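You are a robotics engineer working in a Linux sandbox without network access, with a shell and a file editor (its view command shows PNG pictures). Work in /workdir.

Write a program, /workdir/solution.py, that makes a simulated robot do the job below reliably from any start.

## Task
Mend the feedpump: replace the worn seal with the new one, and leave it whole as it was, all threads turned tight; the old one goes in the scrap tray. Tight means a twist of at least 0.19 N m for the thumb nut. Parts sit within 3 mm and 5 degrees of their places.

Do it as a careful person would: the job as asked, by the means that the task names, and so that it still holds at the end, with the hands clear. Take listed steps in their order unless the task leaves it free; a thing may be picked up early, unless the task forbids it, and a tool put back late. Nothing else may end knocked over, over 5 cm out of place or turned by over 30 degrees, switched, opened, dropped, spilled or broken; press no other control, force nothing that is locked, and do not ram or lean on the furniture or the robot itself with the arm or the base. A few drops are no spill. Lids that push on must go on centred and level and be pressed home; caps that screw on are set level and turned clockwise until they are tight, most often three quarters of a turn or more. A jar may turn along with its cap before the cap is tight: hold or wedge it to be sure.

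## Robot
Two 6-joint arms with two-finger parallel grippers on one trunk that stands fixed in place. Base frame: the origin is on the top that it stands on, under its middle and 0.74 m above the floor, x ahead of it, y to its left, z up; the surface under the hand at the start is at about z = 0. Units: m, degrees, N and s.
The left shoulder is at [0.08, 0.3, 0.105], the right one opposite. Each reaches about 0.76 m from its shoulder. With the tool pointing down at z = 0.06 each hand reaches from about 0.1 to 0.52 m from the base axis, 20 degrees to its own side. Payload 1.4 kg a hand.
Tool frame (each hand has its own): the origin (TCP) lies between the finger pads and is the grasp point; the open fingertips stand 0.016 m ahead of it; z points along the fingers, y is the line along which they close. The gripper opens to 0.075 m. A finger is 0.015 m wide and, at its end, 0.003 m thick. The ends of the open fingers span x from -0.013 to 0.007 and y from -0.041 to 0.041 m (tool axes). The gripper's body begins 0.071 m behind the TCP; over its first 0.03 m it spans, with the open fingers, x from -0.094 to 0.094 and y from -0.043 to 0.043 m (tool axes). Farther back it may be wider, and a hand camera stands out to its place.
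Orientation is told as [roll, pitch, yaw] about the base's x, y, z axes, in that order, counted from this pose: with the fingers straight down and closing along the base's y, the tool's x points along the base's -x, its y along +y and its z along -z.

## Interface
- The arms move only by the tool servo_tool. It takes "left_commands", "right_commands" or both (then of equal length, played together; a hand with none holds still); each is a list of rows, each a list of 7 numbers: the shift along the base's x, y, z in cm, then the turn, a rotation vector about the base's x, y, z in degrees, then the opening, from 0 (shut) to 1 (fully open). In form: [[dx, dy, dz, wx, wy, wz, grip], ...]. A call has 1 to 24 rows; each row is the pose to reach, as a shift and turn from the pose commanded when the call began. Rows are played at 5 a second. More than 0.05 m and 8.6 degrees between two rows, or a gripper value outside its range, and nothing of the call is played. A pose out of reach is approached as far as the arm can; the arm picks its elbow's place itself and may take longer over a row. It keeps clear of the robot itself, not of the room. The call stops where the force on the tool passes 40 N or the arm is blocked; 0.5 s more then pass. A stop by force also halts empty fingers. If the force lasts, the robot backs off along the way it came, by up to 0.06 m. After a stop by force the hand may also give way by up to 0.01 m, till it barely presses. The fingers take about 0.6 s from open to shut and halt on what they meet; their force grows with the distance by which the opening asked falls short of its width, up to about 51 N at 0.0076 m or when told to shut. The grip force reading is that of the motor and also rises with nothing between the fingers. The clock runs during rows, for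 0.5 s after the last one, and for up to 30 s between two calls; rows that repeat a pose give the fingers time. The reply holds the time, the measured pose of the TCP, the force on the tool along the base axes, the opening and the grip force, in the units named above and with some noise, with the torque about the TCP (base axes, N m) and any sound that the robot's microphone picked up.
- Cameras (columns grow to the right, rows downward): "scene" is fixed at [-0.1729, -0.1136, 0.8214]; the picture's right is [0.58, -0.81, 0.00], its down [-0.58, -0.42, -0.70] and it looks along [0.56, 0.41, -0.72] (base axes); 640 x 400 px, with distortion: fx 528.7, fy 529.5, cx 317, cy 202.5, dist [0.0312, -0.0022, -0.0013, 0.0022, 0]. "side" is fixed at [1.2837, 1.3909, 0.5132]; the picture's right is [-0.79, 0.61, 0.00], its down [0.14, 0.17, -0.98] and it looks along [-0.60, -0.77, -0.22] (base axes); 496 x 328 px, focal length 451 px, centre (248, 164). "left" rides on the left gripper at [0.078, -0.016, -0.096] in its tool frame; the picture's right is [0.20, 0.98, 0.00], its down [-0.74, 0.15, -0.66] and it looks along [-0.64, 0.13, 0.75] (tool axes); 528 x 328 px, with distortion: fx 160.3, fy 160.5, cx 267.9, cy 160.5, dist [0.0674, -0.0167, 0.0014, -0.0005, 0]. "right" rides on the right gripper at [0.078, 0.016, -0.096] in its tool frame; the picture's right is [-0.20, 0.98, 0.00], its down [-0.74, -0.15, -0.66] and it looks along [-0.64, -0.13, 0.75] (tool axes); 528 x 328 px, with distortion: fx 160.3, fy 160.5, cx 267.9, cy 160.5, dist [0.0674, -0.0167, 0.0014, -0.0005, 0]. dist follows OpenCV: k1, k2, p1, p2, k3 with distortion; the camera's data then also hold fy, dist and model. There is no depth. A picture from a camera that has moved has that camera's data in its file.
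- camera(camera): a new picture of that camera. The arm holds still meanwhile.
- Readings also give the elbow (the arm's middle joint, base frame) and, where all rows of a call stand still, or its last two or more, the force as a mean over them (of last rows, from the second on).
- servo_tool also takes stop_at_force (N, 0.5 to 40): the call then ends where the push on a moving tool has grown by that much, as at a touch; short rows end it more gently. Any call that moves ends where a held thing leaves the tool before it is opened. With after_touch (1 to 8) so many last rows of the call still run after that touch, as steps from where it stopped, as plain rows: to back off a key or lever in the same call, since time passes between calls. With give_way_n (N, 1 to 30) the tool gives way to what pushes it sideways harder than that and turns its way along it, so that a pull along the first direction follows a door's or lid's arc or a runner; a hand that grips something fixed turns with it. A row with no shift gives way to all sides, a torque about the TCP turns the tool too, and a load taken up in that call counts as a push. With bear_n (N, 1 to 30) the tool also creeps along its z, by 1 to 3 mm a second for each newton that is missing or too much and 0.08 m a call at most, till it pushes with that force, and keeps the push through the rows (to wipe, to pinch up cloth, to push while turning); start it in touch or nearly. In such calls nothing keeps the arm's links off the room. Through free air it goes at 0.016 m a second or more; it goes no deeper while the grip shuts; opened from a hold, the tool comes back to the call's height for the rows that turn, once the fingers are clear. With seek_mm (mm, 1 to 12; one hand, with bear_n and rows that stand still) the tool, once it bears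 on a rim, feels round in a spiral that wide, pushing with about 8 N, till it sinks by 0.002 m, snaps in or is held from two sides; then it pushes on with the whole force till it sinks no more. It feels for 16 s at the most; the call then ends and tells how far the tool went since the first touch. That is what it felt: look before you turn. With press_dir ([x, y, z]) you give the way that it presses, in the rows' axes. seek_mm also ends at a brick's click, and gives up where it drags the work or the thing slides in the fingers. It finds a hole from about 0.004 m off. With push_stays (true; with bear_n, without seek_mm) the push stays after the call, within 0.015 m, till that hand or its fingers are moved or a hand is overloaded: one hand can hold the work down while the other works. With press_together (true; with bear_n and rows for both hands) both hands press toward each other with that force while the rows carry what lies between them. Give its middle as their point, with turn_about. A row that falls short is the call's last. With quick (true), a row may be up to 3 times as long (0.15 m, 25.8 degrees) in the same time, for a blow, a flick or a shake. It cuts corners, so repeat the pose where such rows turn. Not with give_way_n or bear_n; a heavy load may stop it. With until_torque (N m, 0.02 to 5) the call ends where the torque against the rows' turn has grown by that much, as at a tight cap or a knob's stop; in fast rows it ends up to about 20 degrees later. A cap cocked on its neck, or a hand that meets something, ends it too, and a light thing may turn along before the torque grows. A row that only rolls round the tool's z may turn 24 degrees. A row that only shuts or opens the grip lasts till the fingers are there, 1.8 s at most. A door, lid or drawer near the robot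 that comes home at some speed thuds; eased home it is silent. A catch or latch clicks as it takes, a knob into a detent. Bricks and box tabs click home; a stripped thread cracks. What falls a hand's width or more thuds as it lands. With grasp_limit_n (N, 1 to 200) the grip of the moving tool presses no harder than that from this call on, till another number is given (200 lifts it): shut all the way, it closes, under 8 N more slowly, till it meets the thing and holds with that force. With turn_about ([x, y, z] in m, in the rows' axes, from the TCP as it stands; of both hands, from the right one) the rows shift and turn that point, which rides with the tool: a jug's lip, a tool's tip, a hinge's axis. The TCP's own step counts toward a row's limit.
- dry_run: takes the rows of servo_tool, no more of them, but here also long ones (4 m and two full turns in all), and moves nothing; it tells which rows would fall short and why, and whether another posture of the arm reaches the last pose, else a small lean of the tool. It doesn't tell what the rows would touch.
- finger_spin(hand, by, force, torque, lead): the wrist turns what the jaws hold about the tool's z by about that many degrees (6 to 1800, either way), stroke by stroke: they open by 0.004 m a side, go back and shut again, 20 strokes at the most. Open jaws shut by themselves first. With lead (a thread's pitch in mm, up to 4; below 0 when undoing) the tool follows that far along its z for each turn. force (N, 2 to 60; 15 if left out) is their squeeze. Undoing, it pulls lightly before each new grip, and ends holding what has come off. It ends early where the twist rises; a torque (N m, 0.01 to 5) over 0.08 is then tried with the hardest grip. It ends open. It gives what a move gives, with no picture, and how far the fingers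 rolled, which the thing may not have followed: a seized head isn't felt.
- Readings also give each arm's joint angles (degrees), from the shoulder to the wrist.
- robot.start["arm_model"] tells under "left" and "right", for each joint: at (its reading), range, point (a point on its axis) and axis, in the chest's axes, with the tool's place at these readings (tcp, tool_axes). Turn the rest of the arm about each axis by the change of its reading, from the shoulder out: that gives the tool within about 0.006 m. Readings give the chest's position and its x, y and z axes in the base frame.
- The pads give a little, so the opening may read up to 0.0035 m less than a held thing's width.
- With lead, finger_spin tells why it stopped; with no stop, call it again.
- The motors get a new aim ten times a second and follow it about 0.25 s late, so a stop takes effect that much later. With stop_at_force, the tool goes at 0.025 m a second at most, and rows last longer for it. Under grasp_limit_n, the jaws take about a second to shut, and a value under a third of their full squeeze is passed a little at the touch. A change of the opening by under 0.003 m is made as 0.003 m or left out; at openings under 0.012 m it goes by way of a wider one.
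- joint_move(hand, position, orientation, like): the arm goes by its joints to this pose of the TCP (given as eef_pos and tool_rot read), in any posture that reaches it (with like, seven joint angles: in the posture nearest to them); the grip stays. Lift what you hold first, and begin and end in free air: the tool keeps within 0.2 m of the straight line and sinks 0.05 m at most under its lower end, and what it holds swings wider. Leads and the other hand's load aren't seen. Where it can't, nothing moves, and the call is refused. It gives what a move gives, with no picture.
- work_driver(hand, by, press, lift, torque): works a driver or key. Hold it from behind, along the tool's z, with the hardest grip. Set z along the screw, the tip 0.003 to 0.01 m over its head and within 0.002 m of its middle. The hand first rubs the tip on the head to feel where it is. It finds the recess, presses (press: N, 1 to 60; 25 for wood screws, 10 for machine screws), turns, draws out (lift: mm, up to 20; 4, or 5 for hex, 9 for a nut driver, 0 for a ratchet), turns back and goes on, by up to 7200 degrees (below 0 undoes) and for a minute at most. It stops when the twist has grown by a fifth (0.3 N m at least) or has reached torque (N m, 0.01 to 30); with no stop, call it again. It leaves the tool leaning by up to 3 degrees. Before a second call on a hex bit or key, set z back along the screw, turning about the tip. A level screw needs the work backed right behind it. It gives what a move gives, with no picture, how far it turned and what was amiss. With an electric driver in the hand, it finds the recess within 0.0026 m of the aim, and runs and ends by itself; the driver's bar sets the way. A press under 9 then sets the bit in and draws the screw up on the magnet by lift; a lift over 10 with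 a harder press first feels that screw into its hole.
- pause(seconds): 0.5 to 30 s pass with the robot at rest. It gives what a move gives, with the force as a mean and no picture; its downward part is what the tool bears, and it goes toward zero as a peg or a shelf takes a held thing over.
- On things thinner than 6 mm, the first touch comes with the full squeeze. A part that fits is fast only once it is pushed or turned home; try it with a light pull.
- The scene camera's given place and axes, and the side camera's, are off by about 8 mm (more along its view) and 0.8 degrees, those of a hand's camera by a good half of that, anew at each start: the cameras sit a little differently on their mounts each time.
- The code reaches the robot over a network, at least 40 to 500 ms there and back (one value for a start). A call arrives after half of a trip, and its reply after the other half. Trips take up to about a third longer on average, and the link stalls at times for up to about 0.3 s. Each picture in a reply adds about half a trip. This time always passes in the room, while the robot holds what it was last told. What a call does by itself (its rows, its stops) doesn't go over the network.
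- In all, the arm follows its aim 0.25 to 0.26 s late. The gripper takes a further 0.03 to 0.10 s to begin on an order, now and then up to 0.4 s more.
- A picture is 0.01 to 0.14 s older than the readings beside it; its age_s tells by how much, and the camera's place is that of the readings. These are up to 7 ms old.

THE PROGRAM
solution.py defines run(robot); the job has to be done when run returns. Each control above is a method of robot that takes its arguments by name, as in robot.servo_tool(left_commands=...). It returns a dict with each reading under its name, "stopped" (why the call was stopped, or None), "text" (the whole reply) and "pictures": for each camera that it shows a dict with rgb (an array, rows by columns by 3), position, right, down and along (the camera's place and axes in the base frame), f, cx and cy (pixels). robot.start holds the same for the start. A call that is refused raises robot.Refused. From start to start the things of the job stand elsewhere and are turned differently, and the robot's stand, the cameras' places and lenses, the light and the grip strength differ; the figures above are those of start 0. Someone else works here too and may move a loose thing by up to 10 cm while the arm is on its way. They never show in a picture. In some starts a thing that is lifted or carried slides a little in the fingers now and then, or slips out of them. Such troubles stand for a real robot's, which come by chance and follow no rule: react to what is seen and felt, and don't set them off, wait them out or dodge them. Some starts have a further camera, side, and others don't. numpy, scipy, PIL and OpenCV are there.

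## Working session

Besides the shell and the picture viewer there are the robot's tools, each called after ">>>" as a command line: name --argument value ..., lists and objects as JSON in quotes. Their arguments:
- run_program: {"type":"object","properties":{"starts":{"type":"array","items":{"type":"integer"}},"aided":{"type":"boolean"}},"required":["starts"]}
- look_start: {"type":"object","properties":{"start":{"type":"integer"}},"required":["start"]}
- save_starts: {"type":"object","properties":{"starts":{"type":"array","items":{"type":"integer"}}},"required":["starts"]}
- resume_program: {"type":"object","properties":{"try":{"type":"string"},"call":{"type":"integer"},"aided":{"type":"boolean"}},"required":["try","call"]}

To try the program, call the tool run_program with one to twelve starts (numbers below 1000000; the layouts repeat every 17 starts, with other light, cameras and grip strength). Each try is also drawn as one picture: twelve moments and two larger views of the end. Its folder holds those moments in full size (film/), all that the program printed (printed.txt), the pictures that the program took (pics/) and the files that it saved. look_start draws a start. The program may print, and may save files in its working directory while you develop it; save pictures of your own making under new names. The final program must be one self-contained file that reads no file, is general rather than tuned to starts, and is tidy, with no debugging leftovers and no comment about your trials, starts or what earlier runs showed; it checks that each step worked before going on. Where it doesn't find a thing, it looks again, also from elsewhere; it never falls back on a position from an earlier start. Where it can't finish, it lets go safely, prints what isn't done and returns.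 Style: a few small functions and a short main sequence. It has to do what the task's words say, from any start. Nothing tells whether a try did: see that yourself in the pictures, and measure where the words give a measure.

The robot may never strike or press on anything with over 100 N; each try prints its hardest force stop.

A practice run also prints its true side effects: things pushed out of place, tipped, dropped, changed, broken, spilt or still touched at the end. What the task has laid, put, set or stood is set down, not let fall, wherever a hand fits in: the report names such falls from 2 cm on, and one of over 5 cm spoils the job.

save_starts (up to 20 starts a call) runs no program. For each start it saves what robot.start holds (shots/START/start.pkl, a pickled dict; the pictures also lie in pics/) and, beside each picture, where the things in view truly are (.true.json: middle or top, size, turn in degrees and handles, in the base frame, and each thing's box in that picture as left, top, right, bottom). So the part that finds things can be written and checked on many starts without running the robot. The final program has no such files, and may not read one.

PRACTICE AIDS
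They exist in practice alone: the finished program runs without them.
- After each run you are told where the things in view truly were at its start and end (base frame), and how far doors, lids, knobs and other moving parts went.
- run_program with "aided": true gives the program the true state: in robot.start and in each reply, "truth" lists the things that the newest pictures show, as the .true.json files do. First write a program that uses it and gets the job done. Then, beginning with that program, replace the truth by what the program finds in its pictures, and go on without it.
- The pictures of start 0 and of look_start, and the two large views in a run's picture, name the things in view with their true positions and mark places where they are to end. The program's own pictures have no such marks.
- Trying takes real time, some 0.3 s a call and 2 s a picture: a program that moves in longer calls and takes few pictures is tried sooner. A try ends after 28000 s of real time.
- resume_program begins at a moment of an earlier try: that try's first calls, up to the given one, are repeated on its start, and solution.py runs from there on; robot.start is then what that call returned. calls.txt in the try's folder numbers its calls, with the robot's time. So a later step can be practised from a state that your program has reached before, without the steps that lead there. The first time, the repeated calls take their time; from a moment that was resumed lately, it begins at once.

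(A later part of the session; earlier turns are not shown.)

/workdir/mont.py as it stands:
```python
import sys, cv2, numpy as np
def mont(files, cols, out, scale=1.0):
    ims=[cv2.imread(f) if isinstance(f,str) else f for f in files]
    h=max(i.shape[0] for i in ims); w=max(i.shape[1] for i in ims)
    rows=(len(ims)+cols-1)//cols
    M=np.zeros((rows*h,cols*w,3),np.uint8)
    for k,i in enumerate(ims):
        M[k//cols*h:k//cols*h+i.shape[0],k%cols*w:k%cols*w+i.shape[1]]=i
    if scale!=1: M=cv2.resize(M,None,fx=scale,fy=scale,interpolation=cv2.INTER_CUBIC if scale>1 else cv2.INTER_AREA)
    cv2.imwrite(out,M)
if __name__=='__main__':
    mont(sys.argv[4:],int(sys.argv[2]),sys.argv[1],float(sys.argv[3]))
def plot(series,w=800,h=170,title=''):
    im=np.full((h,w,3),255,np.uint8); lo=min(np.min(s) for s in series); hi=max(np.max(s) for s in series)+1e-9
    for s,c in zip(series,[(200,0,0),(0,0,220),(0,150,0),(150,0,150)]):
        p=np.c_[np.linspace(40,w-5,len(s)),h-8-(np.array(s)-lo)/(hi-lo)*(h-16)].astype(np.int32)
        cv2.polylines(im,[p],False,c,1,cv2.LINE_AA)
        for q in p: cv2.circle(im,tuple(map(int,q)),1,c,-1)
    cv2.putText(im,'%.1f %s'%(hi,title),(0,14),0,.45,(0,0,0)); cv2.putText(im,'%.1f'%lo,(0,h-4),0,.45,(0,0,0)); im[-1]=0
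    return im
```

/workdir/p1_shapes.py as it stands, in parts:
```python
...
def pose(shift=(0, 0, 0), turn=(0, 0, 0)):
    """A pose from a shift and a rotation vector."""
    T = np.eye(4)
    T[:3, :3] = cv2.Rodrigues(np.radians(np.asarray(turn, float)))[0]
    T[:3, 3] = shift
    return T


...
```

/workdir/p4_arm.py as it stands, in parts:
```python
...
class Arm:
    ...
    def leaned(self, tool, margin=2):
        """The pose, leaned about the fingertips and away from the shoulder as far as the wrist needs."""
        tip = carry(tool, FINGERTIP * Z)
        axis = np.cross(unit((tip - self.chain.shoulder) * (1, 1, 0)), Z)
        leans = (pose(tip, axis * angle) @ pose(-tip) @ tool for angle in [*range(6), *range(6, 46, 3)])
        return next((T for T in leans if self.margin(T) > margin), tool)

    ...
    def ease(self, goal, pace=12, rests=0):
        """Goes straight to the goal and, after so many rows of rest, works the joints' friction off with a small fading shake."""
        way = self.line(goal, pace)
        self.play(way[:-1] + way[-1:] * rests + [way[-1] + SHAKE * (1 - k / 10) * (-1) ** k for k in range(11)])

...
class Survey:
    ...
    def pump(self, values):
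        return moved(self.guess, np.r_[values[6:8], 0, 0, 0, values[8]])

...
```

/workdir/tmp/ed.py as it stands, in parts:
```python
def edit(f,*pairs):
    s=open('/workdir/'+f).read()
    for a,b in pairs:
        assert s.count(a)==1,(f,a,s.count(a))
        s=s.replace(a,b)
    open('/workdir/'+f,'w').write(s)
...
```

```bash
cd /workdir && cat p5_job.py | tail -n +421; cat p9_dev.py
```

```text
        ways = freedom((2, 2, 0.1), (1, 1, 0)) if part.round else freedom((2, 2, 1), 1.5)
        for _ in range(4):
            arm.settle(arm.leaned(self.pump.at @ over @ self.grip), 1.2)
            self.still_held()
            view = self.see_pump()
            at, share = follow(view, part.solids, arm.tool @ inv(grip), ways)
            if share > GOOD_FIT:
                self.grip = inv(at) @ arm.tool
            if apart(self.held_at(), self.pump.at @ over) < 1.2:
                break

    def put_on(self, part):
        """Sets the held part over its post and lowers it till it rests."""
        arm = self.arm
        seat = inv(self.pump.at) @ self.best_turn(part, self.pump.at @ part.seat, self.grip, part.post - part.seat[2, 3])[0]
        over = raised(seat, part.post + 3 - seat[2, 3])
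        self.bring(self.pump.at @ over)
        for x, y in FEELING:
            self.align(part, over)
            for depth in (4.5, 10):
                arm.ease(arm.leaned(self.pump.at @ pose((x, y, -depth)) @ over @ self.grip))
            self.still_held()
            above = self.held_at()[2, 3] - part.post
            if above < -3.5:
                break
            self.grip = raised(self.grip, np.clip(above, -1, 6))
        else:
            raise Setback(f"the {part.name} did not go on")
        height = arm.touch_down(self.pump.at @ seat @ self.grip, 10)
        self.still_held()
        if abs(height) > 2.5:
            raise Setback(f"the {part.name} did not come to rest at its seat")
        self.set_fitted(self.fitted + [part])
        self.let_go()

    def round_nut(self, nut, swings, height=TURNING_HEIGHT):
        """The joint angles that turn the hand about a nut through these swings, following its thread."""
        arm, centre = self.arm, (self.pump.at @ nut.seat)[:3, 3]
        return [arm.angles_for(arm.leaned(arm.above(centre, height + swing / 200, swing), 0.5)) for swing in swings]

    def surround(self, nut, swing):
        """Puts the open fingers round a nut."""
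        arm = self.arm
        self.approach(arm.leaned(raised(arm.pose_at(self.round_nut(nut, [swing])[0]), 24)), 38)
        self.see_pump()
        arm.settle(arm.pose_at(self.round_nut(nut, [swing])[0]), 1.5)

    def unscrew(self, nut):
        """Turns a nut stroke by stroke till a light pull lifts it, and ends holding it."""
        arm = self.arm
        for strokes in (12, 4, 4, 4):
            self.surround(nut, -SWEEP)
            way = self.round_nut(nut, np.linspace(-SWEEP, SWEEP, 10))
            for _ in range(strokes):
                arm.play(way[:1] + way + way[-1:] + way[::-1], [38] + [20] * 11 + [38] * 10, quick=True)
            self.grasp(nut)
            arm.ease(arm.leaned(raised(arm.pose_at(arm.aim), 11)), pace=6)
            self.still_held()
            if self.held_at()[2, 3] > nut.seat[2, 3] + 5:
                return
            self.set_fitted(self.fitted + [nut])
            self.let_go()
        raise Setback("a thumb nut does not come off")

    def twist_home(self, nut):
        """Turns a nut slowly with the hardest grip. Tells whether the twist rose to a tight one."""
        arm = self.arm
        way = self.round_nut(nut, np.arange(40, -41, -5))
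        for torque in TIGHT:
            arm.play(way[:1] * 2, quick=True)
            arm.shut()
            gripped = arm.width > nut.width - 4
            arm.play(way, until_torque=torque)
            tight = gripped and "torque" in arm.stopped
            arm.open(38)
            if tight:
                return True
        return False

    def screw_down(self, nut):
        arm = self.arm
        self.surround(nut, SWEEP)
        way = self.round_nut(nut, np.linspace(SWEEP, -SWEEP, 10))
        for _ in range(24):
            arm.play(way[:1] + way, [38] + [20] * 10, quick=True, until_torque=SNUG)
            if arm.stopped:
                arm.open(38)
                if self.twist_home(nut):
                    return self.check_nut(nut)
            back = [angles for angles in way[::-1] if (angles - arm.aim)[5] * (way[0] - way[-1])[5] >= 0]
            arm.play([arm.aim] + (back or way[:1]), [arm.opening] + [38] * max(len(back), 1), quick=True)
        raise Setback("a thumb nut does not bite")

    def check_nut(self, nut):
        """Makes sure by a picture that a nut is right down on the bar."""
        arm = self.arm
        arm.rise(24)
        view = self.see_pump()
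        view.screens = self.hand(arm.tool, arm.width)
        home = self.pump.at @ nut.home
        at, share = find(view, nut.solids[:1], [raised(home, 3)], freedom((0.3, 0.3, 3)))[0]
        if share > GOOD_FIT and (at - home)[2, 3] > 3:
            raise Setback("a thumb nut jams above the bar")

    def take(self, part):
        if part in self.things:
            self.pick_up(part)
        elif part in self.fitted:
            (self.unscrew if part in self.nuts else self.grasp)(part)
            self.lift(part.post + 12 - self.held_at()[2, 3])

    def put_aside(self, part):
        if part not in self.things:
            self.take(part)
            self.set_down(part, self.free_spot(part))

    def scrap(self, part):
        arm, tray = self.arm, self.tray
        if part in self.things and self.floor(part.at) is tray.solids[0]:
            return
        self.take(part)
        for _ in range(3):
            self.travel(arm.leaned(raised(self.best_turn(part, self.laid(part, tray.at), self.grip, 60)[0] @ self.grip, 70)))
            if self.look_at(tray, 8):
                return self.set_down(part, self.best_turn(part, self.laid(part, tray.at), self.grip, 60)[0])
        raise Setback("the scrap tray does not stay put")

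    def fit(self, part):
        if part not in self.fitted:
            self.take(part)
            self.put_on(part)

    def tighten(self, nut):
        self.surround(nut, 40)
        if not self.twist_home(nut):
            return self.screw_down(nut)
        self.check_nut(nut)

    def withdraw(self):
        arm = self.arm
        middle = self.pump.at[:3, 3]
        self.travel(arm.leaned(arm.above(middle + 70 * unit(arm.chain.shoulder - middle), 190)))

    def recover(self):
        """Gets the hand clear after a setback. It puts down what it holds, and looks for what is missing."""
        arm, part = self.arm, self.held
        if arm is None:
            return
        on_post = part and apart(self.held_at(), self.pump.at @ part.seat) < 8
        if self.slipped():
            self.held, part.at, part.last_at = None, None, self.held_at()
            self.things.append(part)
            arm.open(part.width + 12)
            if on_post:
                self.grasp(part)
        if self.held:
            self.lift(part.height + (max(part.post - self.held_at()[2, 3], 0) + 5 if on_post else 10))
            self.put_aside(part)
        else:
            arm.open(min(1.3 * arm.width, FULL_OPENING))
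            arm.rise(25)
        for thing in self.things:
            if thing.at is None and thing.last_at is not None:
                self.hunt(thing, thing.last_at)

    def give_up(self):
        """Puts down what the hand holds, and takes the hand away."""
        self.things = [thing for thing in self.things if thing.at is not None]
        self.recover()
        if self.arm:
            self.withdraw()

    def steps(self):
        first, second = self.nuts
        return ([("find the things", self.begin)]
                + [(f"take off the {part.name}", partial(self.put_aside, part)) for part in (first, second, self.bar, self.head, self.collar)]
                + [("scrap the worn seal", partial(self.scrap, self.worn_seal))]
                + [(f"fit the {part.name}", partial(self.fit, part)) for part in (self.new_seal, self.collar, self.head, self.bar)]
                + [step for nut in (second, first) for step in [("fit a thumb nut", partial(self.fit, nut)), ("screw it down", partial(self.screw_down, nut))]]
                + [("tighten the other nut again", partial(self.tighten, second)), ("take the hand away", self.withdraw)])


def attempt(job, name, step):
    """Tries a step till it works, a few times at most."""
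    for tries in range(5):
        try:
            if tries:
                job.recover()
            step()
            return True
        except (Setback, job.robot.Refused) as why:
            print(f"{name}: {why}")
    return False


def run(robot):
    job = Job(robot)
    steps = job.steps()
    for k, (name, step) in enumerate(steps):
        if not attempt(job, name, step):
            attempt(job, "let go", job.give_up)
            print("Not done:", ", ".join(name for name, _ in steps[k:]))
            return
    print("The pump has its new seal and is whole again.")


# ======== dev harness
import pickle, os, sys, time, traceback, json
np.set_printoptions(precision=1, suppress=True, linewidth=220)
TXT=open('log.txt','w'); LOG=[]; CUR={}
def log(*a): print(*a,file=TXT,flush=True)
def where():
    f=sys._getframe(2); names=[]
    while f:
        n=f.f_code.co_name
        if n in('attempt','run'): break
        if n not in('wrapped','play','call','<lambda>','<genexpr>','take','fit','put_aside'): names.append(n)
        f=f.f_back
    return '/'.join(names[::-1])
def rel(T):
    j=CUR['job']; P=j.pump.at if j.pump.at is not None else np.eye(4); T=inv(P)@T
    return '%s%s'%(T[:3,3],Rotation.from_matrix(T[:3,:3]).as_euler('xyz',degrees=True))
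class Rec:
    def __init__(s,robot): s.robot=robot; s.start=robot.start; s.Refused=robot.Refused; s.n=0; s.truth={}; s.t=0
    def __getattr__(s,name):
        def call(**k):
            w=where()
            try: r=getattr(s.robot,name)(**k)
            except s.Refused as e: log('REFUSED',w,e); raise
            s.n+=1; j=CUR['job']; a=j.arm
            if name=='camera':
                LOG.append((s.n,w,r))
                tr={}
                for t in r.get('truth',[]) if not isinstance(r.get('truth'),dict) else r['truth'].get('things',[]):
                    if 'centre' in t: tr.setdefault(t['name'],[]).append(np.r_[1000*np.array(t['centre']),t['yaw'],t.get('tilt',0)])
                if 'wash block' in tr: CUR['P']=pose((*tr['wash block'][0][:2],0),Z*tr['wash block'][0][3])
                ch=[]
                for n,v in tr.items():
                    v=np.array(sorted(v,key=lambda u:u[0]))
                    if n not in s.truth or s.truth[n].shape!=v.shape or np.abs(s.truth[n]-v).max()>0.9:
                        P=CUR.get('P',np.eye(4)); y=np.degrees(np.arctan2(P[1,0],P[0,0]))
                        ch.append('%s %s'%(n,' '.join(str(np.r_[carry(inv(P),u[:3]),(u[3]-y+180)%360-180,u[4]] if n!='wash block' else u) for u in v))); s.truth[n]=v
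                log(s.n,'PIC',w,('| TRUTH '+'; '.join(ch)) if ch else '')
            elif a is not None:
                h=a.hand; a.note(r); s.t=r['t']
                extra=[l for l in r['text'].split('\n') if l and not l.startswith(('t:','left_','right_','chest','taken','stops so far')) and 'joints allow' not in l]
                log(s.n,'t%.0f'%r['t'],w,rel(a.tool@DOWN),'F',np.array(r[h+'_contact_force']).round().astype(int),'w%.1f g%.0f'%(a.width,r[h+'_finger_force']),r['stopped'] or '',extra or '')
            return r
        return call
class Pk(pickle.Pickler):
    def persistent_id(s,o):
        if isinstance(o,Rec): return 'robot'
        if isinstance(o,type) and globals().get(o.__name__) is o and o.__name__ not in('Rotation',): return o.__name__
class Un(pickle.Unpickler):
    def persistent_load(s,k): return CUR['robot'] if k=='robot' else globals()[k]
def spy(owner,name,text):
    f=getattr(owner,name) if owner else globals()[name]
    def wrapped(*a,**k):
        r=f(*a,**k)
        try: log('     .',name,text(a,r))
        except Exception as e: log('     .',name,'?',e)
        return r
    setattr(owner,name,wrapped) if owner else globals().__setitem__(name,wrapped)
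_fit=fit
def fit(view,solids,T,ways):
    r=_fit(view,solids,T,ways); CUR.setdefault('shares',[]).append(round(r[1],2)); CUR['last']=(view,solids,r[0]); return r
def shares(): return CUR.pop('shares',[])[-6:]
spy(Bench,'fit_pump',lambda a,r:'%.2f %s'%(r[1],shares() and difference(inv(r[0])@a[0].arm.tool,inv(a[2])@a[0].arm.tool)))
spy(Job,'bring',lambda a,r:'%s %s'%(shares(),inv(a[0].grip)[:3,3]))
spy(Bench,'check',lambda a,r:'%s %s %s %s'%(a[1].name,r,shares(),rel(a[1].at)))
spy(Bench,'hunt',lambda a,r:'%s %s %s'%(a[1].name,shares(),rel(a[1].at)))
spy(Bench,'spot_pump',lambda a,r:'%s %s'%(a[0].pump.at[:2,3],shares()))
spy(Bench,'measure_pump',lambda a,r:'%s %d views, offsets %s'%(a[0].pump.at[:2,3],len(r),a[0].arm.offsets))
spy(Bench,'free_spot',lambda a,r:rel(r))
spy(Arm,'find_mount',lambda a,r:'%.2f %s'%(r,a[0].mount[:3,3]))
spy(Arm,'settle',lambda a,r:'lead %s miss %s'%(a[0].lead,difference(a[0].tool,a[1])))
spy(Arm,'touch_down',lambda a,r:'%.1f'%r)
spy(Job,'hold',lambda a,r:'%s part in tool %s'%(a[1].name,inv(a[0].grip)[:3,3]))
spy(Job,'align',lambda a,r:'%s %s in tool %s at %s'%(a[1].name,shares(),inv(a[0].grip)[:3,3],rel(a[0].arm.tool@inv(a[0].grip))))
spy(Job,'check_nut',lambda a,r:'%s %s'%(shares(),rel(CUR['last'][2])))
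_print=print
def print(*a,**k):
    _print(*a,**k)
    if 'file' not in k: _print('PRINT',*a,file=TXT,flush=True)
_attempt=attempt
def attempt(job,name,step):
    k=CUR['k']=CUR.get('k',-1)+1
    if k<CUR['first']: return True
    if k>CUR['stop']: raise SystemError('stop')
    log('==== step',k,name,'call',job.robot.n,'cpu %.0f'%time.process_time())
    with open('state%d.pkl'%k,'wb') as f: Pk(f).dump((job,job.robot.n,k))
    if k==7 and CUR['cfg'].get('rehearse'):
        rng=np.random.default_rng(int(abs(job.arm.offsets[1])*1e4))
        for part in (job.nuts[rng.integers(2)],job.head):
            if part not in job.things: continue
            true=part.at; a=rng.uniform(0,6.3); n0=job.robot.n
            try: job.hunt(part,pose((85*np.cos(a),85*np.sin(a),0))@true); log('REHEARSE',part.name,difference(part.at,true),job.robot.n-n0)
            except Setback as e: log('REHEARSE',e)
            part.at=true
    return _attempt(job,name,step)
_Job,_run=Job,run
def run(robot):
    rec=CUR['robot']=Rec(robot); cfg=json.load(open('/workdir/dev.json')); CUR['first'],CUR['stop'],CUR['cfg']=0,cfg.get('stop',99),cfg
    if cfg.get('state'):
        job,rec.n,CUR['first']=Un(open(cfg['state'],'rb')).load()
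    else: job=_Job(rec)
    CUR['job']=job; init=_Job.__init__
    _Job.__init__=lambda s,r:(s.__dict__.update(job.__dict__),CUR.__setitem__('job',s),None)[-1]
    try:
        if cfg.get('code'): exec(open(cfg['code']).read(),globals(),dict(job=job))
        else: _run(rec)
    except Exception as e:
        log(traceback.format_exc()); _print('EXC',repr(e))
        with open('state_end.pkl','wb') as f: Pk(f).dump((CUR['job'],rec.n,CUR.get('k',0)))
        try: CUR['job'].arm.look(); rec.camera(camera='scene')
        except Exception as e: pass
    log('END call',rec.n,'t',rec.t,'cpu %.0f'%time.process_time())
    pickle.dump([(n,w,{k:v for k,v in r.items() if k!='text'}) for n,w,r in LOG],open('pics.pkl','wb'))
```

```bash
cd /workdir && cat p1_shapes.py p2_view.py p3_things.py
```

```text
"""Replaces the feed pump's worn seal with the new one, with one arm guided by its hand camera.

Lengths are in mm, angles in degrees, poses are 4 x 4 matrices.
"""
from functools import cache, partial
from itertools import chain, product

import cv2
import numpy as np
from scipy.optimize import least_squares
from scipy.spatial import ConvexHull
from scipy.spatial.transform import Rotation

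# ---------------------------------------------------------------- geometry

X, Y, Z = np.eye(3)
inv, norm = np.linalg.inv, np.linalg.norm


def pose(shift=(0, 0, 0), turn=(0, 0, 0)):
    """A pose from a shift and a rotation vector."""
    T = np.eye(4)
    T[:3, :3] = cv2.Rodrigues(np.radians(np.asarray(turn, float)))[0]
    T[:3, 3] = shift
    return T


def carry(T, points):
    return np.asarray(points, float) @ T[:3, :3].T + T[:3, 3]


def unit(v):
    return v / np.maximum(norm(v, axis=-1, keepdims=True), 1e-9)


def difference(A, B):
    """The shift and turn, in base axes, that take pose B to pose A."""
    return np.r_[A[:3, 3] - B[:3, 3], Rotation.from_matrix(A[:3, :3] @ B[:3, :3].T).as_rotvec(degrees=True)]


def moved(T, step):
    """Pose T after such a shift and turn."""
    return pose(T[:3, 3] + step[:3], step[3:]) @ pose(-T[:3, 3]) @ T


def raised(T, by):
    return pose(Z * by) @ T


def apart(A, B):
    """The level distance between two poses."""
    return norm((A - B)[:2, 3])


def freedom(mm=0, deg=0, pivot=(0, 0, 0)):
    """The ways in which a pose is uncertain: one twist (shift, turn) per column."""
    shifts, turns = np.eye(3) * mm, np.eye(3) * deg
    twists = np.block([[shifts, 0 * shifts], [np.cross(pivot, np.radians(turns)), turns]]).T
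    return twists[:, twists.any(axis=0)]


def segment(a, b, pitch=2.0):
    """Points along a straight edge, each with the edge's direction."""
    a, b = np.asarray(a, float), np.asarray(b, float)
    n = max(1, round(norm(b - a) / pitch))
    return np.c_[a + np.outer((np.arange(n) + 0.5) / n, b - a), np.tile(unit(b - a), (n, 1))]


def circle(radius, centre, n=None):
    """Points round a level circle, each with the circle's direction."""
    a = np.linspace(0, 2 * np.pi, n or int(np.clip(5 * radius, 16, 56)), endpoint=False)
    spokes = np.c_[np.cos(a), np.sin(a), 0 * a]
    return np.c_[centre + radius * spokes, np.cross(Z, spokes)]


def carry_edges(T, edges):
    return np.c_[carry(T, edges[:, :3]), edges[:, 3:] @ T[:3, :3].T]


# ---------------------------------------------------------------- shapes

class Solid:
    """A convex body, with the edges that a camera can see on it."""

    def __init__(self, corners, lines=(), colour=None):
        self.corners, self.lines, self.colour = np.asarray(corners, float), np.reshape(lines, (-1, 6)), colour
        hull = ConvexHull(self.corners)
        self.planes = np.unique(hull.equations.round(6), axis=0)
        pairs = {tuple(sorted(pair)) for a, b, c in hull.simplices for pair in ((a, b), (b, c), (c, a))}
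        wire = np.vstack([self.corners] + [segment(*self.corners[[a, b]], 3)[:, :3] for a, b in sorted(pairs)])
        self.wire = wire[np.unique(np.floor(wire / 3), axis=0, return_index=True)[1]]

    def edges(self, eye):
        return self.lines

    def surface(self, rng, n=600):
        middle = self.corners.mean(axis=0)
        rays = rng.standard_normal((n, 3)) * np.ptp(self.corners, axis=0)
        depth = -(self.planes[:, :3] @ middle + self.planes[:, 3])
        return middle + rays / (rays @ self.planes[:, :3].T / depth).max(axis=1)[:, None]

    def gap(self, points):
        return (self.planes[:, :3] @ points.T + self.planes[:, 3:]).max(axis=0).min()

    def hides(self, points, eye, skin=0.3):
        normals, offsets = self.planes[:, :3].T, self.planes[:, 3] + skin
        start, end = points @ normals + offsets, eye @ normals + offsets
        crossing = start / np.where(start == end, 1e-9, start - end)
        enter = np.where(start > 0, np.where(end > 0, 2, crossing), 0).max(axis=1)
        leave = np.where((start <= 0) & (end > 0), crossing, 1).min(axis=1)
        return enter < leave


class Box(Solid):
    """An upright box with half sizes a and b, from height z0 to z1, perhaps with marks on it."""

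    def __init__(self, a, b, z0, z1, marks=(), colour=None):
        c = [(x, y, z) for x in (-a, a) for y in (-b, b) for z in (z0, z1)]
        lines = [segment(c[i], c[i + k]) for i in range(8) for k in (1, 2, 4) if not i & k]
        super().__init__(c, np.vstack([*lines, *marks]), colour)


class Round(Solid):
    """An upright cylinder from height z0 to z1, perhaps with marks on it."""

    def __init__(self, radius, z0, z1, marks=(), colour=None):
        self.radius, self.ends = radius, (z0, z1)
        corners = np.vstack([circle(radius, Z * z, 20)[:, :3] for z in self.ends])
        super().__init__(corners, np.vstack([*(circle(radius, Z * z) for z in self.ends), *marks]), colour)

    def edges(self, eye):
        graze = np.arccos(min(1, self.radius / max(np.hypot(*eye[:2]), 1e-9)))
        sides = [segment(*[(self.radius * np.cos(a), self.radius * np.sin(a), z) for z in self.ends], 1.5)
                 for a in np.arctan2(eye[1], eye[0]) + np.array([graze, -graze])]
        return np.vstack([self.lines] + sides)


class Placed(Solid):
    """A copy of a solid at pose T."""

    def __init__(self, solid, T):
        super().__init__(carry(T, solid.corners))
        self.solid, self.at = solid, T

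    def edges(self, eye):
        return carry_edges(self.at, self.solid.edges(carry(inv(self.at), eye)))


def gap_between(solids, T, others, U):
    """The free space between solids at pose T and others at pose U; below 0 where they overlap."""
    mine, theirs = (np.vstack([solid.wire for solid in group]) for group in (solids, others))
    mine, theirs = carry(inv(U) @ T, mine), carry(inv(T) @ U, theirs)
    return min(*(solid.gap(mine) for solid in others), *(solid.gap(theirs) for solid in solids))


# ---------------------------------------------------------------- pictures

class View:
    """One picture with its lens. `eye` is the camera's pose, `screens` are (solids, pose) that may hide things."""

    def __init__(self, picture):
        self.rgb = np.asarray(picture["rgb"], np.float32)
        self.size = np.array(self.rgb.shape[1::-1])
        self.f = np.array([picture["f"], picture.get("fy", picture["f"])])
        self.centre = np.array([picture["cx"], picture["cy"]])
        self.dist = np.array(picture.get("dist", np.zeros(5)), float)
        self.eye, self.screens, self.blurred = pose(1000 * np.array(picture["position"])), [], {}
        self.eye[:3, :3] = Rotation.from_matrix(np.array([picture[k] for k in ("right", "down", "along")]).T).as_matrix()
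        self.lines, self.colours = edge_maps(self.rgb), colour_maps(self.rgb)

    def project(self, points):
        """The pixels of points in the base frame; those out of view land far outside."""
        points = carry(inv(self.eye), points)
        x, y = (points[..., i] / np.maximum(points[..., 2], 1e-3) for i in (0, 1))
        k1, k2, p1, p2, k3 = self.dist
        r2 = np.minimum(x * x + y * y, 3.5)
        gain = 1 + r2 * (k1 + r2 * (k2 + r2 * k3))
        u, v = x * gain + 2 * p1 * x * y + p2 * (r2 + 2 * x * x), y * gain + 2 * p2 * x * y + p1 * (r2 + 2 * y * y)
        return np.clip(np.stack([u, v], -1) * self.f + self.centre, -9999, 9999)

    def patches(self, solid, near):
        """Places on the bench where a patch of the solid's colour puts it, the likeliest by size and nearness first."""
        _, _, stats, middles = cv2.connectedComponentsWithStats((self.colours[solid.colour] > 0.5).astype(np.uint8))
        lens = np.array([[self.f[0], 0, self.centre[0]], [0, self.f[1], self.centre[1]], [0, 0, 1]])
        rays = np.c_[cv2.undistortPoints(middles[:, None], lens, self.dist)[:, 0], np.ones(len(middles))] @ self.eye[:3, :3].T
        depths = (solid.corners[:, 2].mean() - self.eye[2, 3]) / np.minimum(rays[:, 2], -0.01)
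        spots = (self.eye[:3, 3] + rays * depths[:, None]) * (1, 1, 0)
        sizes = stats[:, cv2.CC_STAT_AREA] * (depths / self.f[0]) ** 2 / np.ptp(solid.corners[:, :2], axis=0).prod()
        odd = np.abs(np.log(sizes)) + norm(spots - near[:3, 3], axis=1) / 200
        return [pose(spots[k]) for k in np.argsort(odd) if k and stats[k, cv2.CC_STAT_AREA] > 3 and norm(spots[k]) < 900]

    def look_up(self, image, pixels, *layer):
        u, v = (np.clip(pixels[..., i] + 0.5, 0, self.size[i] - 1).astype(int) for i in (0, 1))
        return image[(*layer, v, u)]

    def maps(self, blur):
        if blur not in self.blurred:
            self.blurred[blur] = (np.array([cv2.GaussianBlur(m, (0, 0), blur) for m in self.lines]),
                                  {name: cv2.GaussianBlur(m, (0, 0), blur) for name, m in self.colours.items()})
        return self.blurred[blur]

    def unhidden(self, points, solids, T):
        """Those points, on solids at pose T, that the picture shows."""
        pixels = self.project(carry(T, points[:, :3]))
        points = points[((pixels > 3) & (pixels < self.size - 4)).all(axis=1)]
        for others, U in [(solids, T)] + [screen for screen in self.screens if screen[0] is not solids]:
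            to_theirs, eye = inv(U) @ T, carry(inv(U), self.eye[:3, 3])
            for solid in others:
                if solid.gap(eye[None]) > 0:
                    points = points[~solid.hides(carry(to_theirs, points[:, :3]), eye)]
        return points

    def edges(self, solids, T):
        eye = carry(inv(T), self.eye[:3, 3])
        return self.unhidden(np.vstack([solid.edges(eye) for solid in solids]), solids, T)

    def paint(self, solids, T):
        """The colour of each coloured solid in view, with points on its visible faces."""
        rng = np.random.default_rng(0)
        paint = [(solid.colour, self.unhidden(solid.surface(rng), solids, T)[:80]) for solid in solids if solid.colour]
        return [(colour, points) for colour, points in paint if len(points) > 3]

    def tint(self, solids, T):
        """How well the picture's colours suit solids at pose T, from 0 to 1."""
        shares = [self.look_up(self.colours[colour], self.project(carry(T, points))).mean() for colour, points in self.paint(solids, T)]
        return min(1, 2.5 * max(shares, default=1))

    def flow(self, points, T, ways):
        """The pixels of points at pose T, and how they move with each of the ways."""
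        moves = ways[:3].T[:, None] + np.cross(np.radians(ways[3:].T)[:, None], points)
        pixels = self.project(carry(T, points))
        return pixels, ((self.project(carry(T, points + 0.01 * moves)) - pixels) / 0.01).transpose(1, 2, 0)

    def normals(self, edges, T):
        along = self.project(carry(T, edges[:, :3] + 0.01 * edges[:, 3:])) - self.project(carry(T, edges[:, :3]))
        return unit(along)[:, ::-1] * (1, -1)

    def match(self, pixels, normals, reach):
        """For each edge point, the offset to the likeliest edge in the picture and how clear that edge is."""
        offsets = np.arange(-2.5 * reach - 0.5, 2.5 * reach + 0.6, 0.5)
        spots, along = pixels[:, None] + normals[:, None] * offsets[:, None], normals[:, ::-1] * (1, -1)
        step = sum(side * cv2.remap(self.rgb, (spots + (0.6 * side * normals + t * along)[:, None]).astype(np.float32), None,
                                    cv2.INTER_CUBIC, borderMode=cv2.BORDER_REPLICATE) for side in (-1, 1) for t in (-1, 0, 1))
        contrast = norm(step, axis=-1) / 3 ** 1.5
        left, middle, right = contrast[:, :-2], contrast[:, 1:-1], contrast[:, 2:]
        clear = np.where((middle >= left) & (middle > right), middle ** 2 / (middle ** 2 + 36), 0)
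        best = np.argmax(clear * np.sqrt(middle) * np.exp(-0.5 * (offsets[1:-1] / reach) ** 2), axis=1)
        a, b, c, clear = (m[np.arange(len(best)), best] for m in (left, middle, right, clear))
        return offsets[1:-1][best] + np.clip(0.25 * (a - c) / np.minimum(a - 2 * b + c, -1e-6), -0.25, 0.25), clear


def colour_maps(rgb):
    """How much each pixel looks like each of the colours of the job, from 0 to 1."""
    logs, grey = np.log(cv2.GaussianBlur(rgb, (0, 0), 0.7) + 12), np.clip(rgb.mean(axis=-1), 12, 255)
    warm, lush = logs[..., 0] - logs[..., 2], logs[..., 1] - logs[..., 0]
    warm, lush = warm - np.median(warm), lush - np.median(lush)

    def above(value, low, high):
        return np.clip((value - low) / (high - low), 0, 1)
    return {"green": above(lush, 0.12, 0.35) * above(warm + lush, -0.08, 0.02),
            "red": above(-lush, 0.45, 0.8),
            "tan": above(warm, 0.12, 0.28) * above(-warm, -0.75, -0.6) * above(lush, -0.35, -0.25),
            "yellow": above(warm + lush, 0.3, 0.55) * above(lush, -0.42, -0.32),
            "blue": above(-warm - lush, 0.3, 0.6),
            "dark": above(cv2.medianBlur(grey.astype(np.uint8), 21) / grey, 1.2, 1.7)}


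def edge_maps(rgb):
    """How clear an edge is at each pixel, for eight directions of its normal."""
    smooth = cv2.GaussianBlur(rgb, (0, 0), 0.7)
    gx, gy = (cv2.Sobel(smooth, -1, dx, 1 - dx) / 8 for dx in (1, 0))
    maps = np.array([norm(gx * np.cos(a) + gy * np.sin(a), axis=-1) for a in np.arange(8) * np.pi / 8])
    return ((maps - 0.8 * maps.mean(axis=0)) / (maps.max(axis=0) + 8)).astype(np.float32)


def search(view, solids, T, ways, blurs, tries):
    """Samples poses of solids round T, from coarse to fine, for the best match of edges and colours. Also gives its score."""
    rng, n = np.random.default_rng(0), ways.shape[1]
    amount, spread, score = np.zeros(n), np.eye(n), 0.0
    for blur in blurs:
        edges = rng.permutation(view.edges(solids, T))[:200]
        if len(edges) < 20:
            return T, 0.0
        lines, colours = view.maps(blur)
        normals, (pixels, flow) = view.normals(edges, T), view.flow(edges[:, :3], T, ways)
        bins = np.round(np.arctan2(normals[:, 1], normals[:, 0]) * 8 / np.pi).astype(int) % 8
        paint = [(colours[colour], *view.flow(points, T, ways)) for colour, points in view.paint(solids, T)]
        step = np.zeros(n)
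        for _ in range(3):
            steps = np.vstack([step, step + rng.standard_normal((tries, n)) @ spread.T])
            scores = view.look_up(lines, pixels + np.tensordot(steps, flow, (1, 2)), bins).mean(axis=1) * (1 + blur)
            for image, spots, moves in paint:
                scores += 0.5 * view.look_up(image, spots + np.tensordot(steps, moves, (1, 2))).mean(axis=1) / len(paint)
            scores -= 0.004 * ((amount + steps) ** 2).sum(axis=1)
            step, score = steps[np.argmax(scores)], scores.max()
            spread = np.linalg.cholesky(np.cov(steps[np.argsort(-scores)[:max(tries // 40, 12)]].T) + 1e-4 * np.eye(n))
        amount += step
        T = T @ pose(*(ways @ step).reshape(2, 3))
        spread = 1.5 * spread + 0.1 * np.eye(n)
    return T, float(score)


def fit(view, solids, T, ways):
    """Refines the pose T of solids along the given ways. Also gives the share of their edges that it found."""
    amount = np.zeros(ways.shape[1])
    for reach in (2, 1.5, 1, 0.7, 0.7):
        edges = view.edges(solids, T)
        if len(edges) < 20:
            return T, 0.0
        normals, (pixels, flow) = view.normals(edges, T), view.flow(edges[:, :3], T, ways)
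        offset, clear = view.match(pixels, normals, reach)
        J, step = np.einsum("ni,nik->nk", normals, flow), 0 * amount
        for _ in range(5):
            weight = 2 * clear / (1 + ((offset - J @ step) / (0.6 * reach)) ** 2) ** 2
            step = np.linalg.solve(J.T * weight @ J + np.eye(len(step)), J.T @ (weight * offset) - amount)
        amount += step
        T = T @ pose(*(ways @ step).reshape(2, 3))
    return T, float(np.mean(clear * (np.abs(offset - J @ step) < 0.7)))


def follow(view, solids, T, ways):
    """The pose of solids that are known to be near T, and how well they fit there."""
    return fit(view, solids, search(view, solids, T, ways, (1.5, 0.8), 800)[0], ways)


def find(view, solids, starts, ways, most=3):
    """The best fits of solids, as (pose, share), from many rough starting poses."""
    rough = sorted((search(view, solids, T, ways, (3,), 300) for T in starts), key=lambda found: -found[1])
    fine = [fit(view, solids, search(view, solids, T, ways, (3, 1.5, 0.8), 2000)[0], ways) for T, _ in rough[:most]]
    return sorted(fine, key=lambda found: -found[1])


# ---------------------------------------------------------------- the things of the job

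DOWN = np.diag([-1.0, 1.0, -1.0, 1.0])
FULL_OPENING, FINGERTIP = 75, 16
FINGER_OUTLINE = np.array([[5.5, 23.2, -49.9], [5.4, 7.4, -11.7], [5.2, 4.7, 4.2], [5.2, 2.3, 17], [3.2, 0.2, 16],
                           [-5.9, 0.2, 16], [-16.8, 0, 3.5], [-48.3, 2, -32]])
FINGER_KNEE = [[5.4, 0, -12], [5.4, 7.6, -12], [-31, 0, -12], [-31, 7.6, -12]]
FINGER_PIECES = (FINGER_KNEE + [[5.3, 0, 16.5], [5.3, 2.5, 16.5], [-6, 0, 16.5], [-6, 2.5, 16.5]],
                 FINGER_KNEE + [[7, 0, -70], [7, 32, -70], [-65, 0, -55], [-65, 26, -55]])
GRIPPER_BODY = Box(94, 48, -125, -64)


@cache
def gripper(width):
    """The gripper's solids in the tool's frame, at this opening."""
    return [Solid((piece + Y * width / 2) * (1, side, 1)) for piece in FINGER_PIECES for side in (1, -1)] + [GRIPPER_BODY]


def finger_outline(width):
    """The fingers' edges as the hand camera sees them, on a token body that hides nothing."""
    outlines = [(FINGER_OUTLINE + Y * width / 2) * (1, side, 1) for side in (1, -1)]
    lines = [segment(a, b, 3) for outline in outlines for a, b in zip(outline, outline[1:])]
    return [Solid([0 * X, 0.1 * X, 0.1 * Y, 0.1 * Z], np.vstack(lines))]


# The pump's frame: x along the line of its studs, y toward its motor, z up from the bench.
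STUDS, STUD_TOP, PLUNGER_TOP, PLATE_TOP, TRAY_FLOOR = (28, -28), 126, 95.3, 8.2, 4
PUMP = [Box(84.3, 54.3, 0, PLATE_TOP), Box(47.3, 32.8, PLATE_TOP, 40, colour="green"), Box(43.9, 26, 40, 46),
        Box(38.8, 19.9, 46, 62.4, colour="tan"), Placed(Round(16.9, 33, 92.8), pose(Z * 28, -90 * X))]
POSTS = [Solid(Round(radius, z0, z1).corners + X * x) for x, radius, z0, z1 in
         [(0, 11.5, 62, 70), (0, 4.5, 70, PLUNGER_TOP), *((x, 2.5, 62, STUD_TOP) for x in STUDS)]]
QUARTERS = [pose(turn=Z * turn) for turn in range(0, 360, 90)]
TRAY_RIM = np.vstack([carry_edges(T, segment((54, -47, 25), (54, 47, 25))) for T in QUARTERS])
TRAY = [Solid(Box(54, 54, 0, TRAY_FLOOR).corners, TRAY_RIM, "red")] + [Solid(carry(T, Box(2, 54, 0, 25).corners + 52 * X)) for T in QUARTERS]
HOLE = Round(2.4, -0.4, 0).corners
HEAD = [Box(38.8, 19.8, 0, 40, [circle(3.4, (x, 0, 40)) for x in STUDS]), Solid(Box(6, 31, 24, 36).corners),
        *(Solid(HOLE + (x, 0, 40), colour="dark") for x in STUDS)]
BAR = [Box(38.8, 12.9, 0, 8.7, [circle(3.4, (x, 0, 8.7)) for x in STUDS])]
NUT = [Round(13.1, 3.8, 12.9, [circle(3, Z * 12.9)]), Solid(HOLE + Z * 12.9, colour="dark")]
COLLAR = [Round(11, 0, 9, [circle(5.4, Z * 9)], "blue")]
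NEW_SEAL = [Round(10.5, 0, 10, colour="yellow")]
WORN_SEAL = [Round(10.5, 0, 10)]
ROBOT_FOOT = [Box(45, 105, 0, 10), Round(60, 0, 160)]
MAST = [Round(55, 0, 400)]
GOOD_FIT, FAINT_FIT = 0.42, 0.27


class Thing:
    """Something on the bench. `turns` are the headings to try when looking for it, `berth` the room to leave round it."""

    def __init__(self, name, solids, turns=(0,), berth=22, at=None):
        self.name, self.solids, self.turns, self.berth, self.at = name, list(solids), turns, berth, at
        self.last_at = None
        self.painted = next((solid for solid in solids if solid.colour), None)
        self.least_fit = FAINT_FIT if self.painted and isinstance(self, Part) else GOOD_FIT


class Part(Thing):
    """A part that rests at `seat` on the pump, round a post that ends at `post`; screwed tight it sits `thread` lower.

    The fingers take it across its `width`, `hold` along its x from its middle, with one of the `leans`.
    """

    def __init__(self, name, solids, width, seat, post, hold=0, leans=(0, 12, 24, 36), turns=(0,), berth=28, thread=0):
        super().__init__(name, solids, turns, berth)
        self.width, self.seat, self.post, self.hold, self.leans = width, pose(seat), post, hold, leans
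        self.round, self.height = isinstance(solids[0], Round), solids[0].corners[:, 2].max()
        self.home = raised(self.seat, -thread)
        self.seated = [Placed(solid, self.home) for solid in solids]

    def grip(self, lean, turn=0, rise=0):
        """The tool's pose in the part's frame, with the fingers' lowest corner `rise` above the part's foot."""
        T = pose(turn=Z * turn) @ pose(X * self.hold, Z * 180) @ DOWN @ pose(turn=-lean * Y) @ pose(-FINGERTIP * Z)
        return raised(T, rise - carry(T, FINGER_PIECES[0])[:, 2].min())
```

```bash
cd /workdir && cat tmp/ed.py tmp/lp.py tmp/base.py tmp/L.sh tmp/S.sh; ls runs | tail -40
```

```text
def edit(f,*pairs):
    s=open('/workdir/'+f).read()
    for a,b in pairs:
        assert s.count(a)==1,(f,a,s.count(a))
        s=s.replace(a,b)
    open('/workdir/'+f,'w').write(s)
def swap(f,name,new):
    """replace a def (any indent) by new text"""
    import re
    L=open('/workdir/'+f).read().split('\n'); idx=[i for i,l in enumerate(L) if re.match(r'\s*def %s\('%name,l)]
    assert len(idx)==1,(name,idx); i=idx[0]; ind=len(L[i])-len(L[i].lstrip()); k=i+1
    while k<len(L) and (not L[k].strip() or len(L[k])-len(L[k].lstrip())>ind): k+=1
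    while not L[k-1].strip(): k-=1
    L[i:k]=new.strip('\n').split('\n') if new else []
    open('/workdir/'+f,'w').write('\n'.join(L))
exec(open('/workdir/tmp/base.py').read())
class Un(pickle.Unpickler):
    def persistent_load(s,k): return RB if k=='robot' else globals()[k]
class R: pass
RB=R()
def state(run,k): return Un(open(f'/workdir/runs/{run}/state{k}.pkl','rb')).load()[0]
def pics(run): return {n:(w,r) for n,w,r in pickle.load(open(f'/workdir/runs/{run}/pics.pkl','rb'))}
def view(j,P,n):
    RB.camera=lambda camera:P[n][1]
    return j.look()
def rgb(P,n,g=0.7):
    a=next(iter(P[n][1]['pictures'].values()))['rgb'][...,::-1]; a=(255*(a/255.)**g).astype(np.uint8); cv2.putText(a,str(n),(5,20),0,.6,(0,0,255),2); return a
import sys; sys.path.insert(0,'/workdir')
import os
for _f in ('p1_shapes','p2_view','p3_things','p4_arm','p5_job'):
    if os.path.exists('/workdir/'+_f+'.py'): exec(open('/workdir/'+_f+'.py').read())
import pickle,glob,json,time
from mont import mont,plot
np.set_printoptions(precision=2, suppress=True, linewidth=200)
def shot(s):
    st=pickle.load(open(f'/workdir/shots/{s}/start.pkl','rb')); tr={}
    for f in glob.glob(f'/workdir/shots/{s}/pics/*.true.json')+glob.glob(f'/workdir/shots/{s%17}/pics/*.true.json'):
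        for t in json.load(open(f))['things']:
            if 'centre' in t: tr.setdefault(t['name'],pose((t['centre'][0]*1000,t['centre'][1]*1000,0),(0,0,t['yaw'])))
    tr['pump']=tr.get('wash block',tr.get('pump head'))
    return st,tr
def draw(v,items,s=5,box=None,half=80,g=0.7):
    pts=[v.project(carry(T,e[:,:3])) for e,T in items]
    if box is None:
        c=np.vstack(pts); c=(c.min(0)+c.max(0))/2
    else: c=np.array(box)
    o=np.clip((c-half).astype(int),0,v.size-2*half)
    a=v.rgb[o[1]:o[1]+2*half,o[0]:o[0]+2*half,::-1]; a=(255*(a/255.)**g).astype(np.uint8)
    a=cv2.resize(a,None,fx=s,fy=s,interpolation=cv2.INTER_CUBIC)
    for p,col in zip(pts,[(0,0,255),(0,255,0),(255,0,0),(0,255,255),(255,0,255)]*3):
        for q in (p-o+.5)*s-.5: cv2.circle(a,(int(q[0]*16),int(q[1]*16)),14,col,-1,cv2.LINE_AA,4)
    return a
# usage: L.sh run fromcall tocall [cut]
awk -v a=$2 -v b=$3 '{ if ($1 ~ /^[0-9]+$/) n=$1; if (n>=a && n<=b) print }' /workdir/runs/$1/log.txt | sed 's/approach\///; s/settle\/ease/settle/; s/look\/look//; s/; the commanded pose is now the measured one//; s/   */ /g' | grep -vE "${5:-zzzz}" | cut -c1-${4:-170}
# summary of a batch: S.sh 019
for d in /workdir/runs/$1_start*; do echo "-- $(basename $d) $(tail -1 $d/log.txt)"; awk '{ if ($1 ~ /^[0-9]+$/) n=$1; if ($1=="====") k=$3; if (k>0 && ($1=="PRINT" || $2=="hunt" || $0 ~ /check .* False/ || $0 ~ /out of reach, app/ || $0 ~ /REFUSED/) && $0 !~ /Not done|whole again/) print k, n, $0 }' $d/log.txt | sed 's/   */ /g' | cut -c1-${2:-130} | uniq -f2 | head -${3:-8}; done
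010_start1
011_start1
012_start1
013_start1
014_start1
015_start1
017_start1
017_start13
018_start1
018_start13
018_start15
019_start0
019_start10
019_start11
019_start15
019_start2
019_start3
019_start4
019_start5
019_start6
019_start7
019_start8
019_start9
020_start0
020_start1
020_start10
020_start12
020_start14
020_start15
020_start16
020_start24
020_start30
020_start35
020_start40
020_start5
021_start0
021_start12
021_start14
021_start15
021_start40
```

```bash
cd /workdir/tmp && cat > e30.py <<'E'
from ed import *
edit('p5_job.py',
("""            for depth in (4.5, 10):
                arm.ease(arm.leaned(self.pump.at @ pose((x, y, -depth)) @ over @ self.grip))
""","""            arm.ease(arm.leaned(self.pump.at @ pose((x, y, -10)) @ over @ self.grip), pace=5)
"""))
E
python3 e30.py; cd ..; grep -n -A32 "step 7" runs/020_start15/log.txt | cut -c1-200 | head -60; grep -n REHEARSE runs/020_start15/log.txt
```

```text
215:==== step 7 fit the new seal call 146 cpu 39
216-147 t409 hunt/lookouts/travel/move [201.7   2.2  61.3][-0.  -0.1 90.1] F [-1  0 -2] w33.4 g0  
217-148 t411 hunt/lookouts/travel [  -0.6 -118.9  169.3][  0.1  -0.8 164.4] F [ 0 -3 -3] w33.4 g0  
218-149 t413 hunt/lookouts/travel/move [  -2.1 -119.6   85.7][  0.1  -0.9 164.4] F [0 1 2] w33.4 g0  
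219-150 PIC hunt/lookouts/look/look | TRUTH seal collar [  62.  -99.    5. -120.    0.]
220-     . sight True [0.51, 0.47] bias [ 0.6 -1.5 -0.5 -0.2  0.1 -0. ]
221-151 t416 hunt/lookouts/travel [-130.6  -40.9   82.4][  0.2  -1.1 158.4] F [-3 -5  0] w33.4 g0  
222-152 PIC hunt/lookouts/look/look 
223-     . sight True [0.21, 0.56, 0.0, 0.0, 0.48, 0.48] bias [-0.   0.2 -2.4 -0.7  0.  -0.3]
224-153 t420 hunt/lookouts/travel [-129.9  -38.5   77.5][   0.8    0.1 -112.3] F [1 2 0] w33.4 g0  
225-154 PIC hunt/lookouts/look/look 
226-     . sight True [0.0, 0.16, 0.0, 0.0, 0.0, 0.61] bias [ 1.4 -0.5 -3.9 -0.9  0.3 -0.3]
227-     . hunt thumb nut [0.52, 0.14, 0.51, 0.28, 0.17, 0.1] [  3.5 -99.4   0. ][ 0.   0.  93.9]
228-REHEARSE thumb nut [  1.8  -2.4   0.    0.    0.  -41.3] 8
229-155 t424 hunt/lookouts/travel [  -0.5 -118.8   80.3][  0.2   0.3 165.1] F [1 4 2] w33.4 g0  
230-156 PIC hunt/lookouts/look/look 
231-     . sight True [0.51, 0.47] bias [ 1.2 -1.1 -1.5 -0.5  0.1 -0. ]
232-157 t429 hunt/lookouts/travel [-130.8  -39.4   83.6][  0.   -1.1 158.7] F [-3 -7 -2] w33.4 g0  
233-158 PIC hunt/lookouts/look/look 
234-     . sight True [0.0, 0.0, 0.0, 0.61, 0.48, 0.48] bias [ 0.1  0.6 -2.  -0.6 -0.1 -0.3]
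235-159 t434 hunt/lookouts/travel [-128.9  -38.    77.7][   0.5    0.2 -112.4] F [1 4 1] w33.4 g0  
236-160 PIC hunt/lookouts/look/look 
237-     . sight True [0.0, 0.23, 0.19, 0.0, 0.24, 0.61] bias [ 0.9 -0.9 -3.2 -0.8  0.4 -0.3]
238-161 t442 hunt/lookouts/travel [-130.3  -40.9   77.3][-0.5  0.1 69. ] F [2 4 1] w33.4 g0  
239-162 PIC hunt/lookouts/look/look | TRUTH worn seal [202.   6.   9. -75.   0.]
240-     . sight True [0.0, 0.0, 0.22, 0.0, 0.37, 0.45] bias [-5.3  5.9  5.8 -0.2  0.7 -0.1]
241-163 t447 hunt/lookouts/travel/move [-137.4  -47.2  155.4][ 1.3  0.6 69.1] F [-1 -2 -3] w33.4 g0  
242-164 t450 hunt/lookouts/travel [128.7 -40.1 132.3][ -0.1   0.3 122. ] F [1 1 0] w33.4 g0  
243-165 t450 hunt/lookouts/travel/move [130.1 -40.4 122.4][  0.    0.3 121.9] F [0 2 2] w33.4 g0  
244-166 PIC hunt/lookouts/look/look 
245-     . sight True [0.24, 0.31, 0.0, 0.32, 0.3, 0.53] bias [-0.1 -0.5  6.5 -0.7  1.8 -0.4]
246-167 t458 hunt/lookouts/travel [130.1 -39.5 102.6][   0.2   -0.  -148.4] F [2 2 0] w33.4 g0  
247-168 t459 hunt/lookouts/travel/move [129.5 -40.2  82.9][   0.    -0.2 -148.1] F [2 0 2] w33.4 g0  
228:REHEARSE thumb nut [  1.8  -2.4   0.    0.    0.  -41.3] 8
285:REHEARSE the pump head is nowhere to be seen
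```

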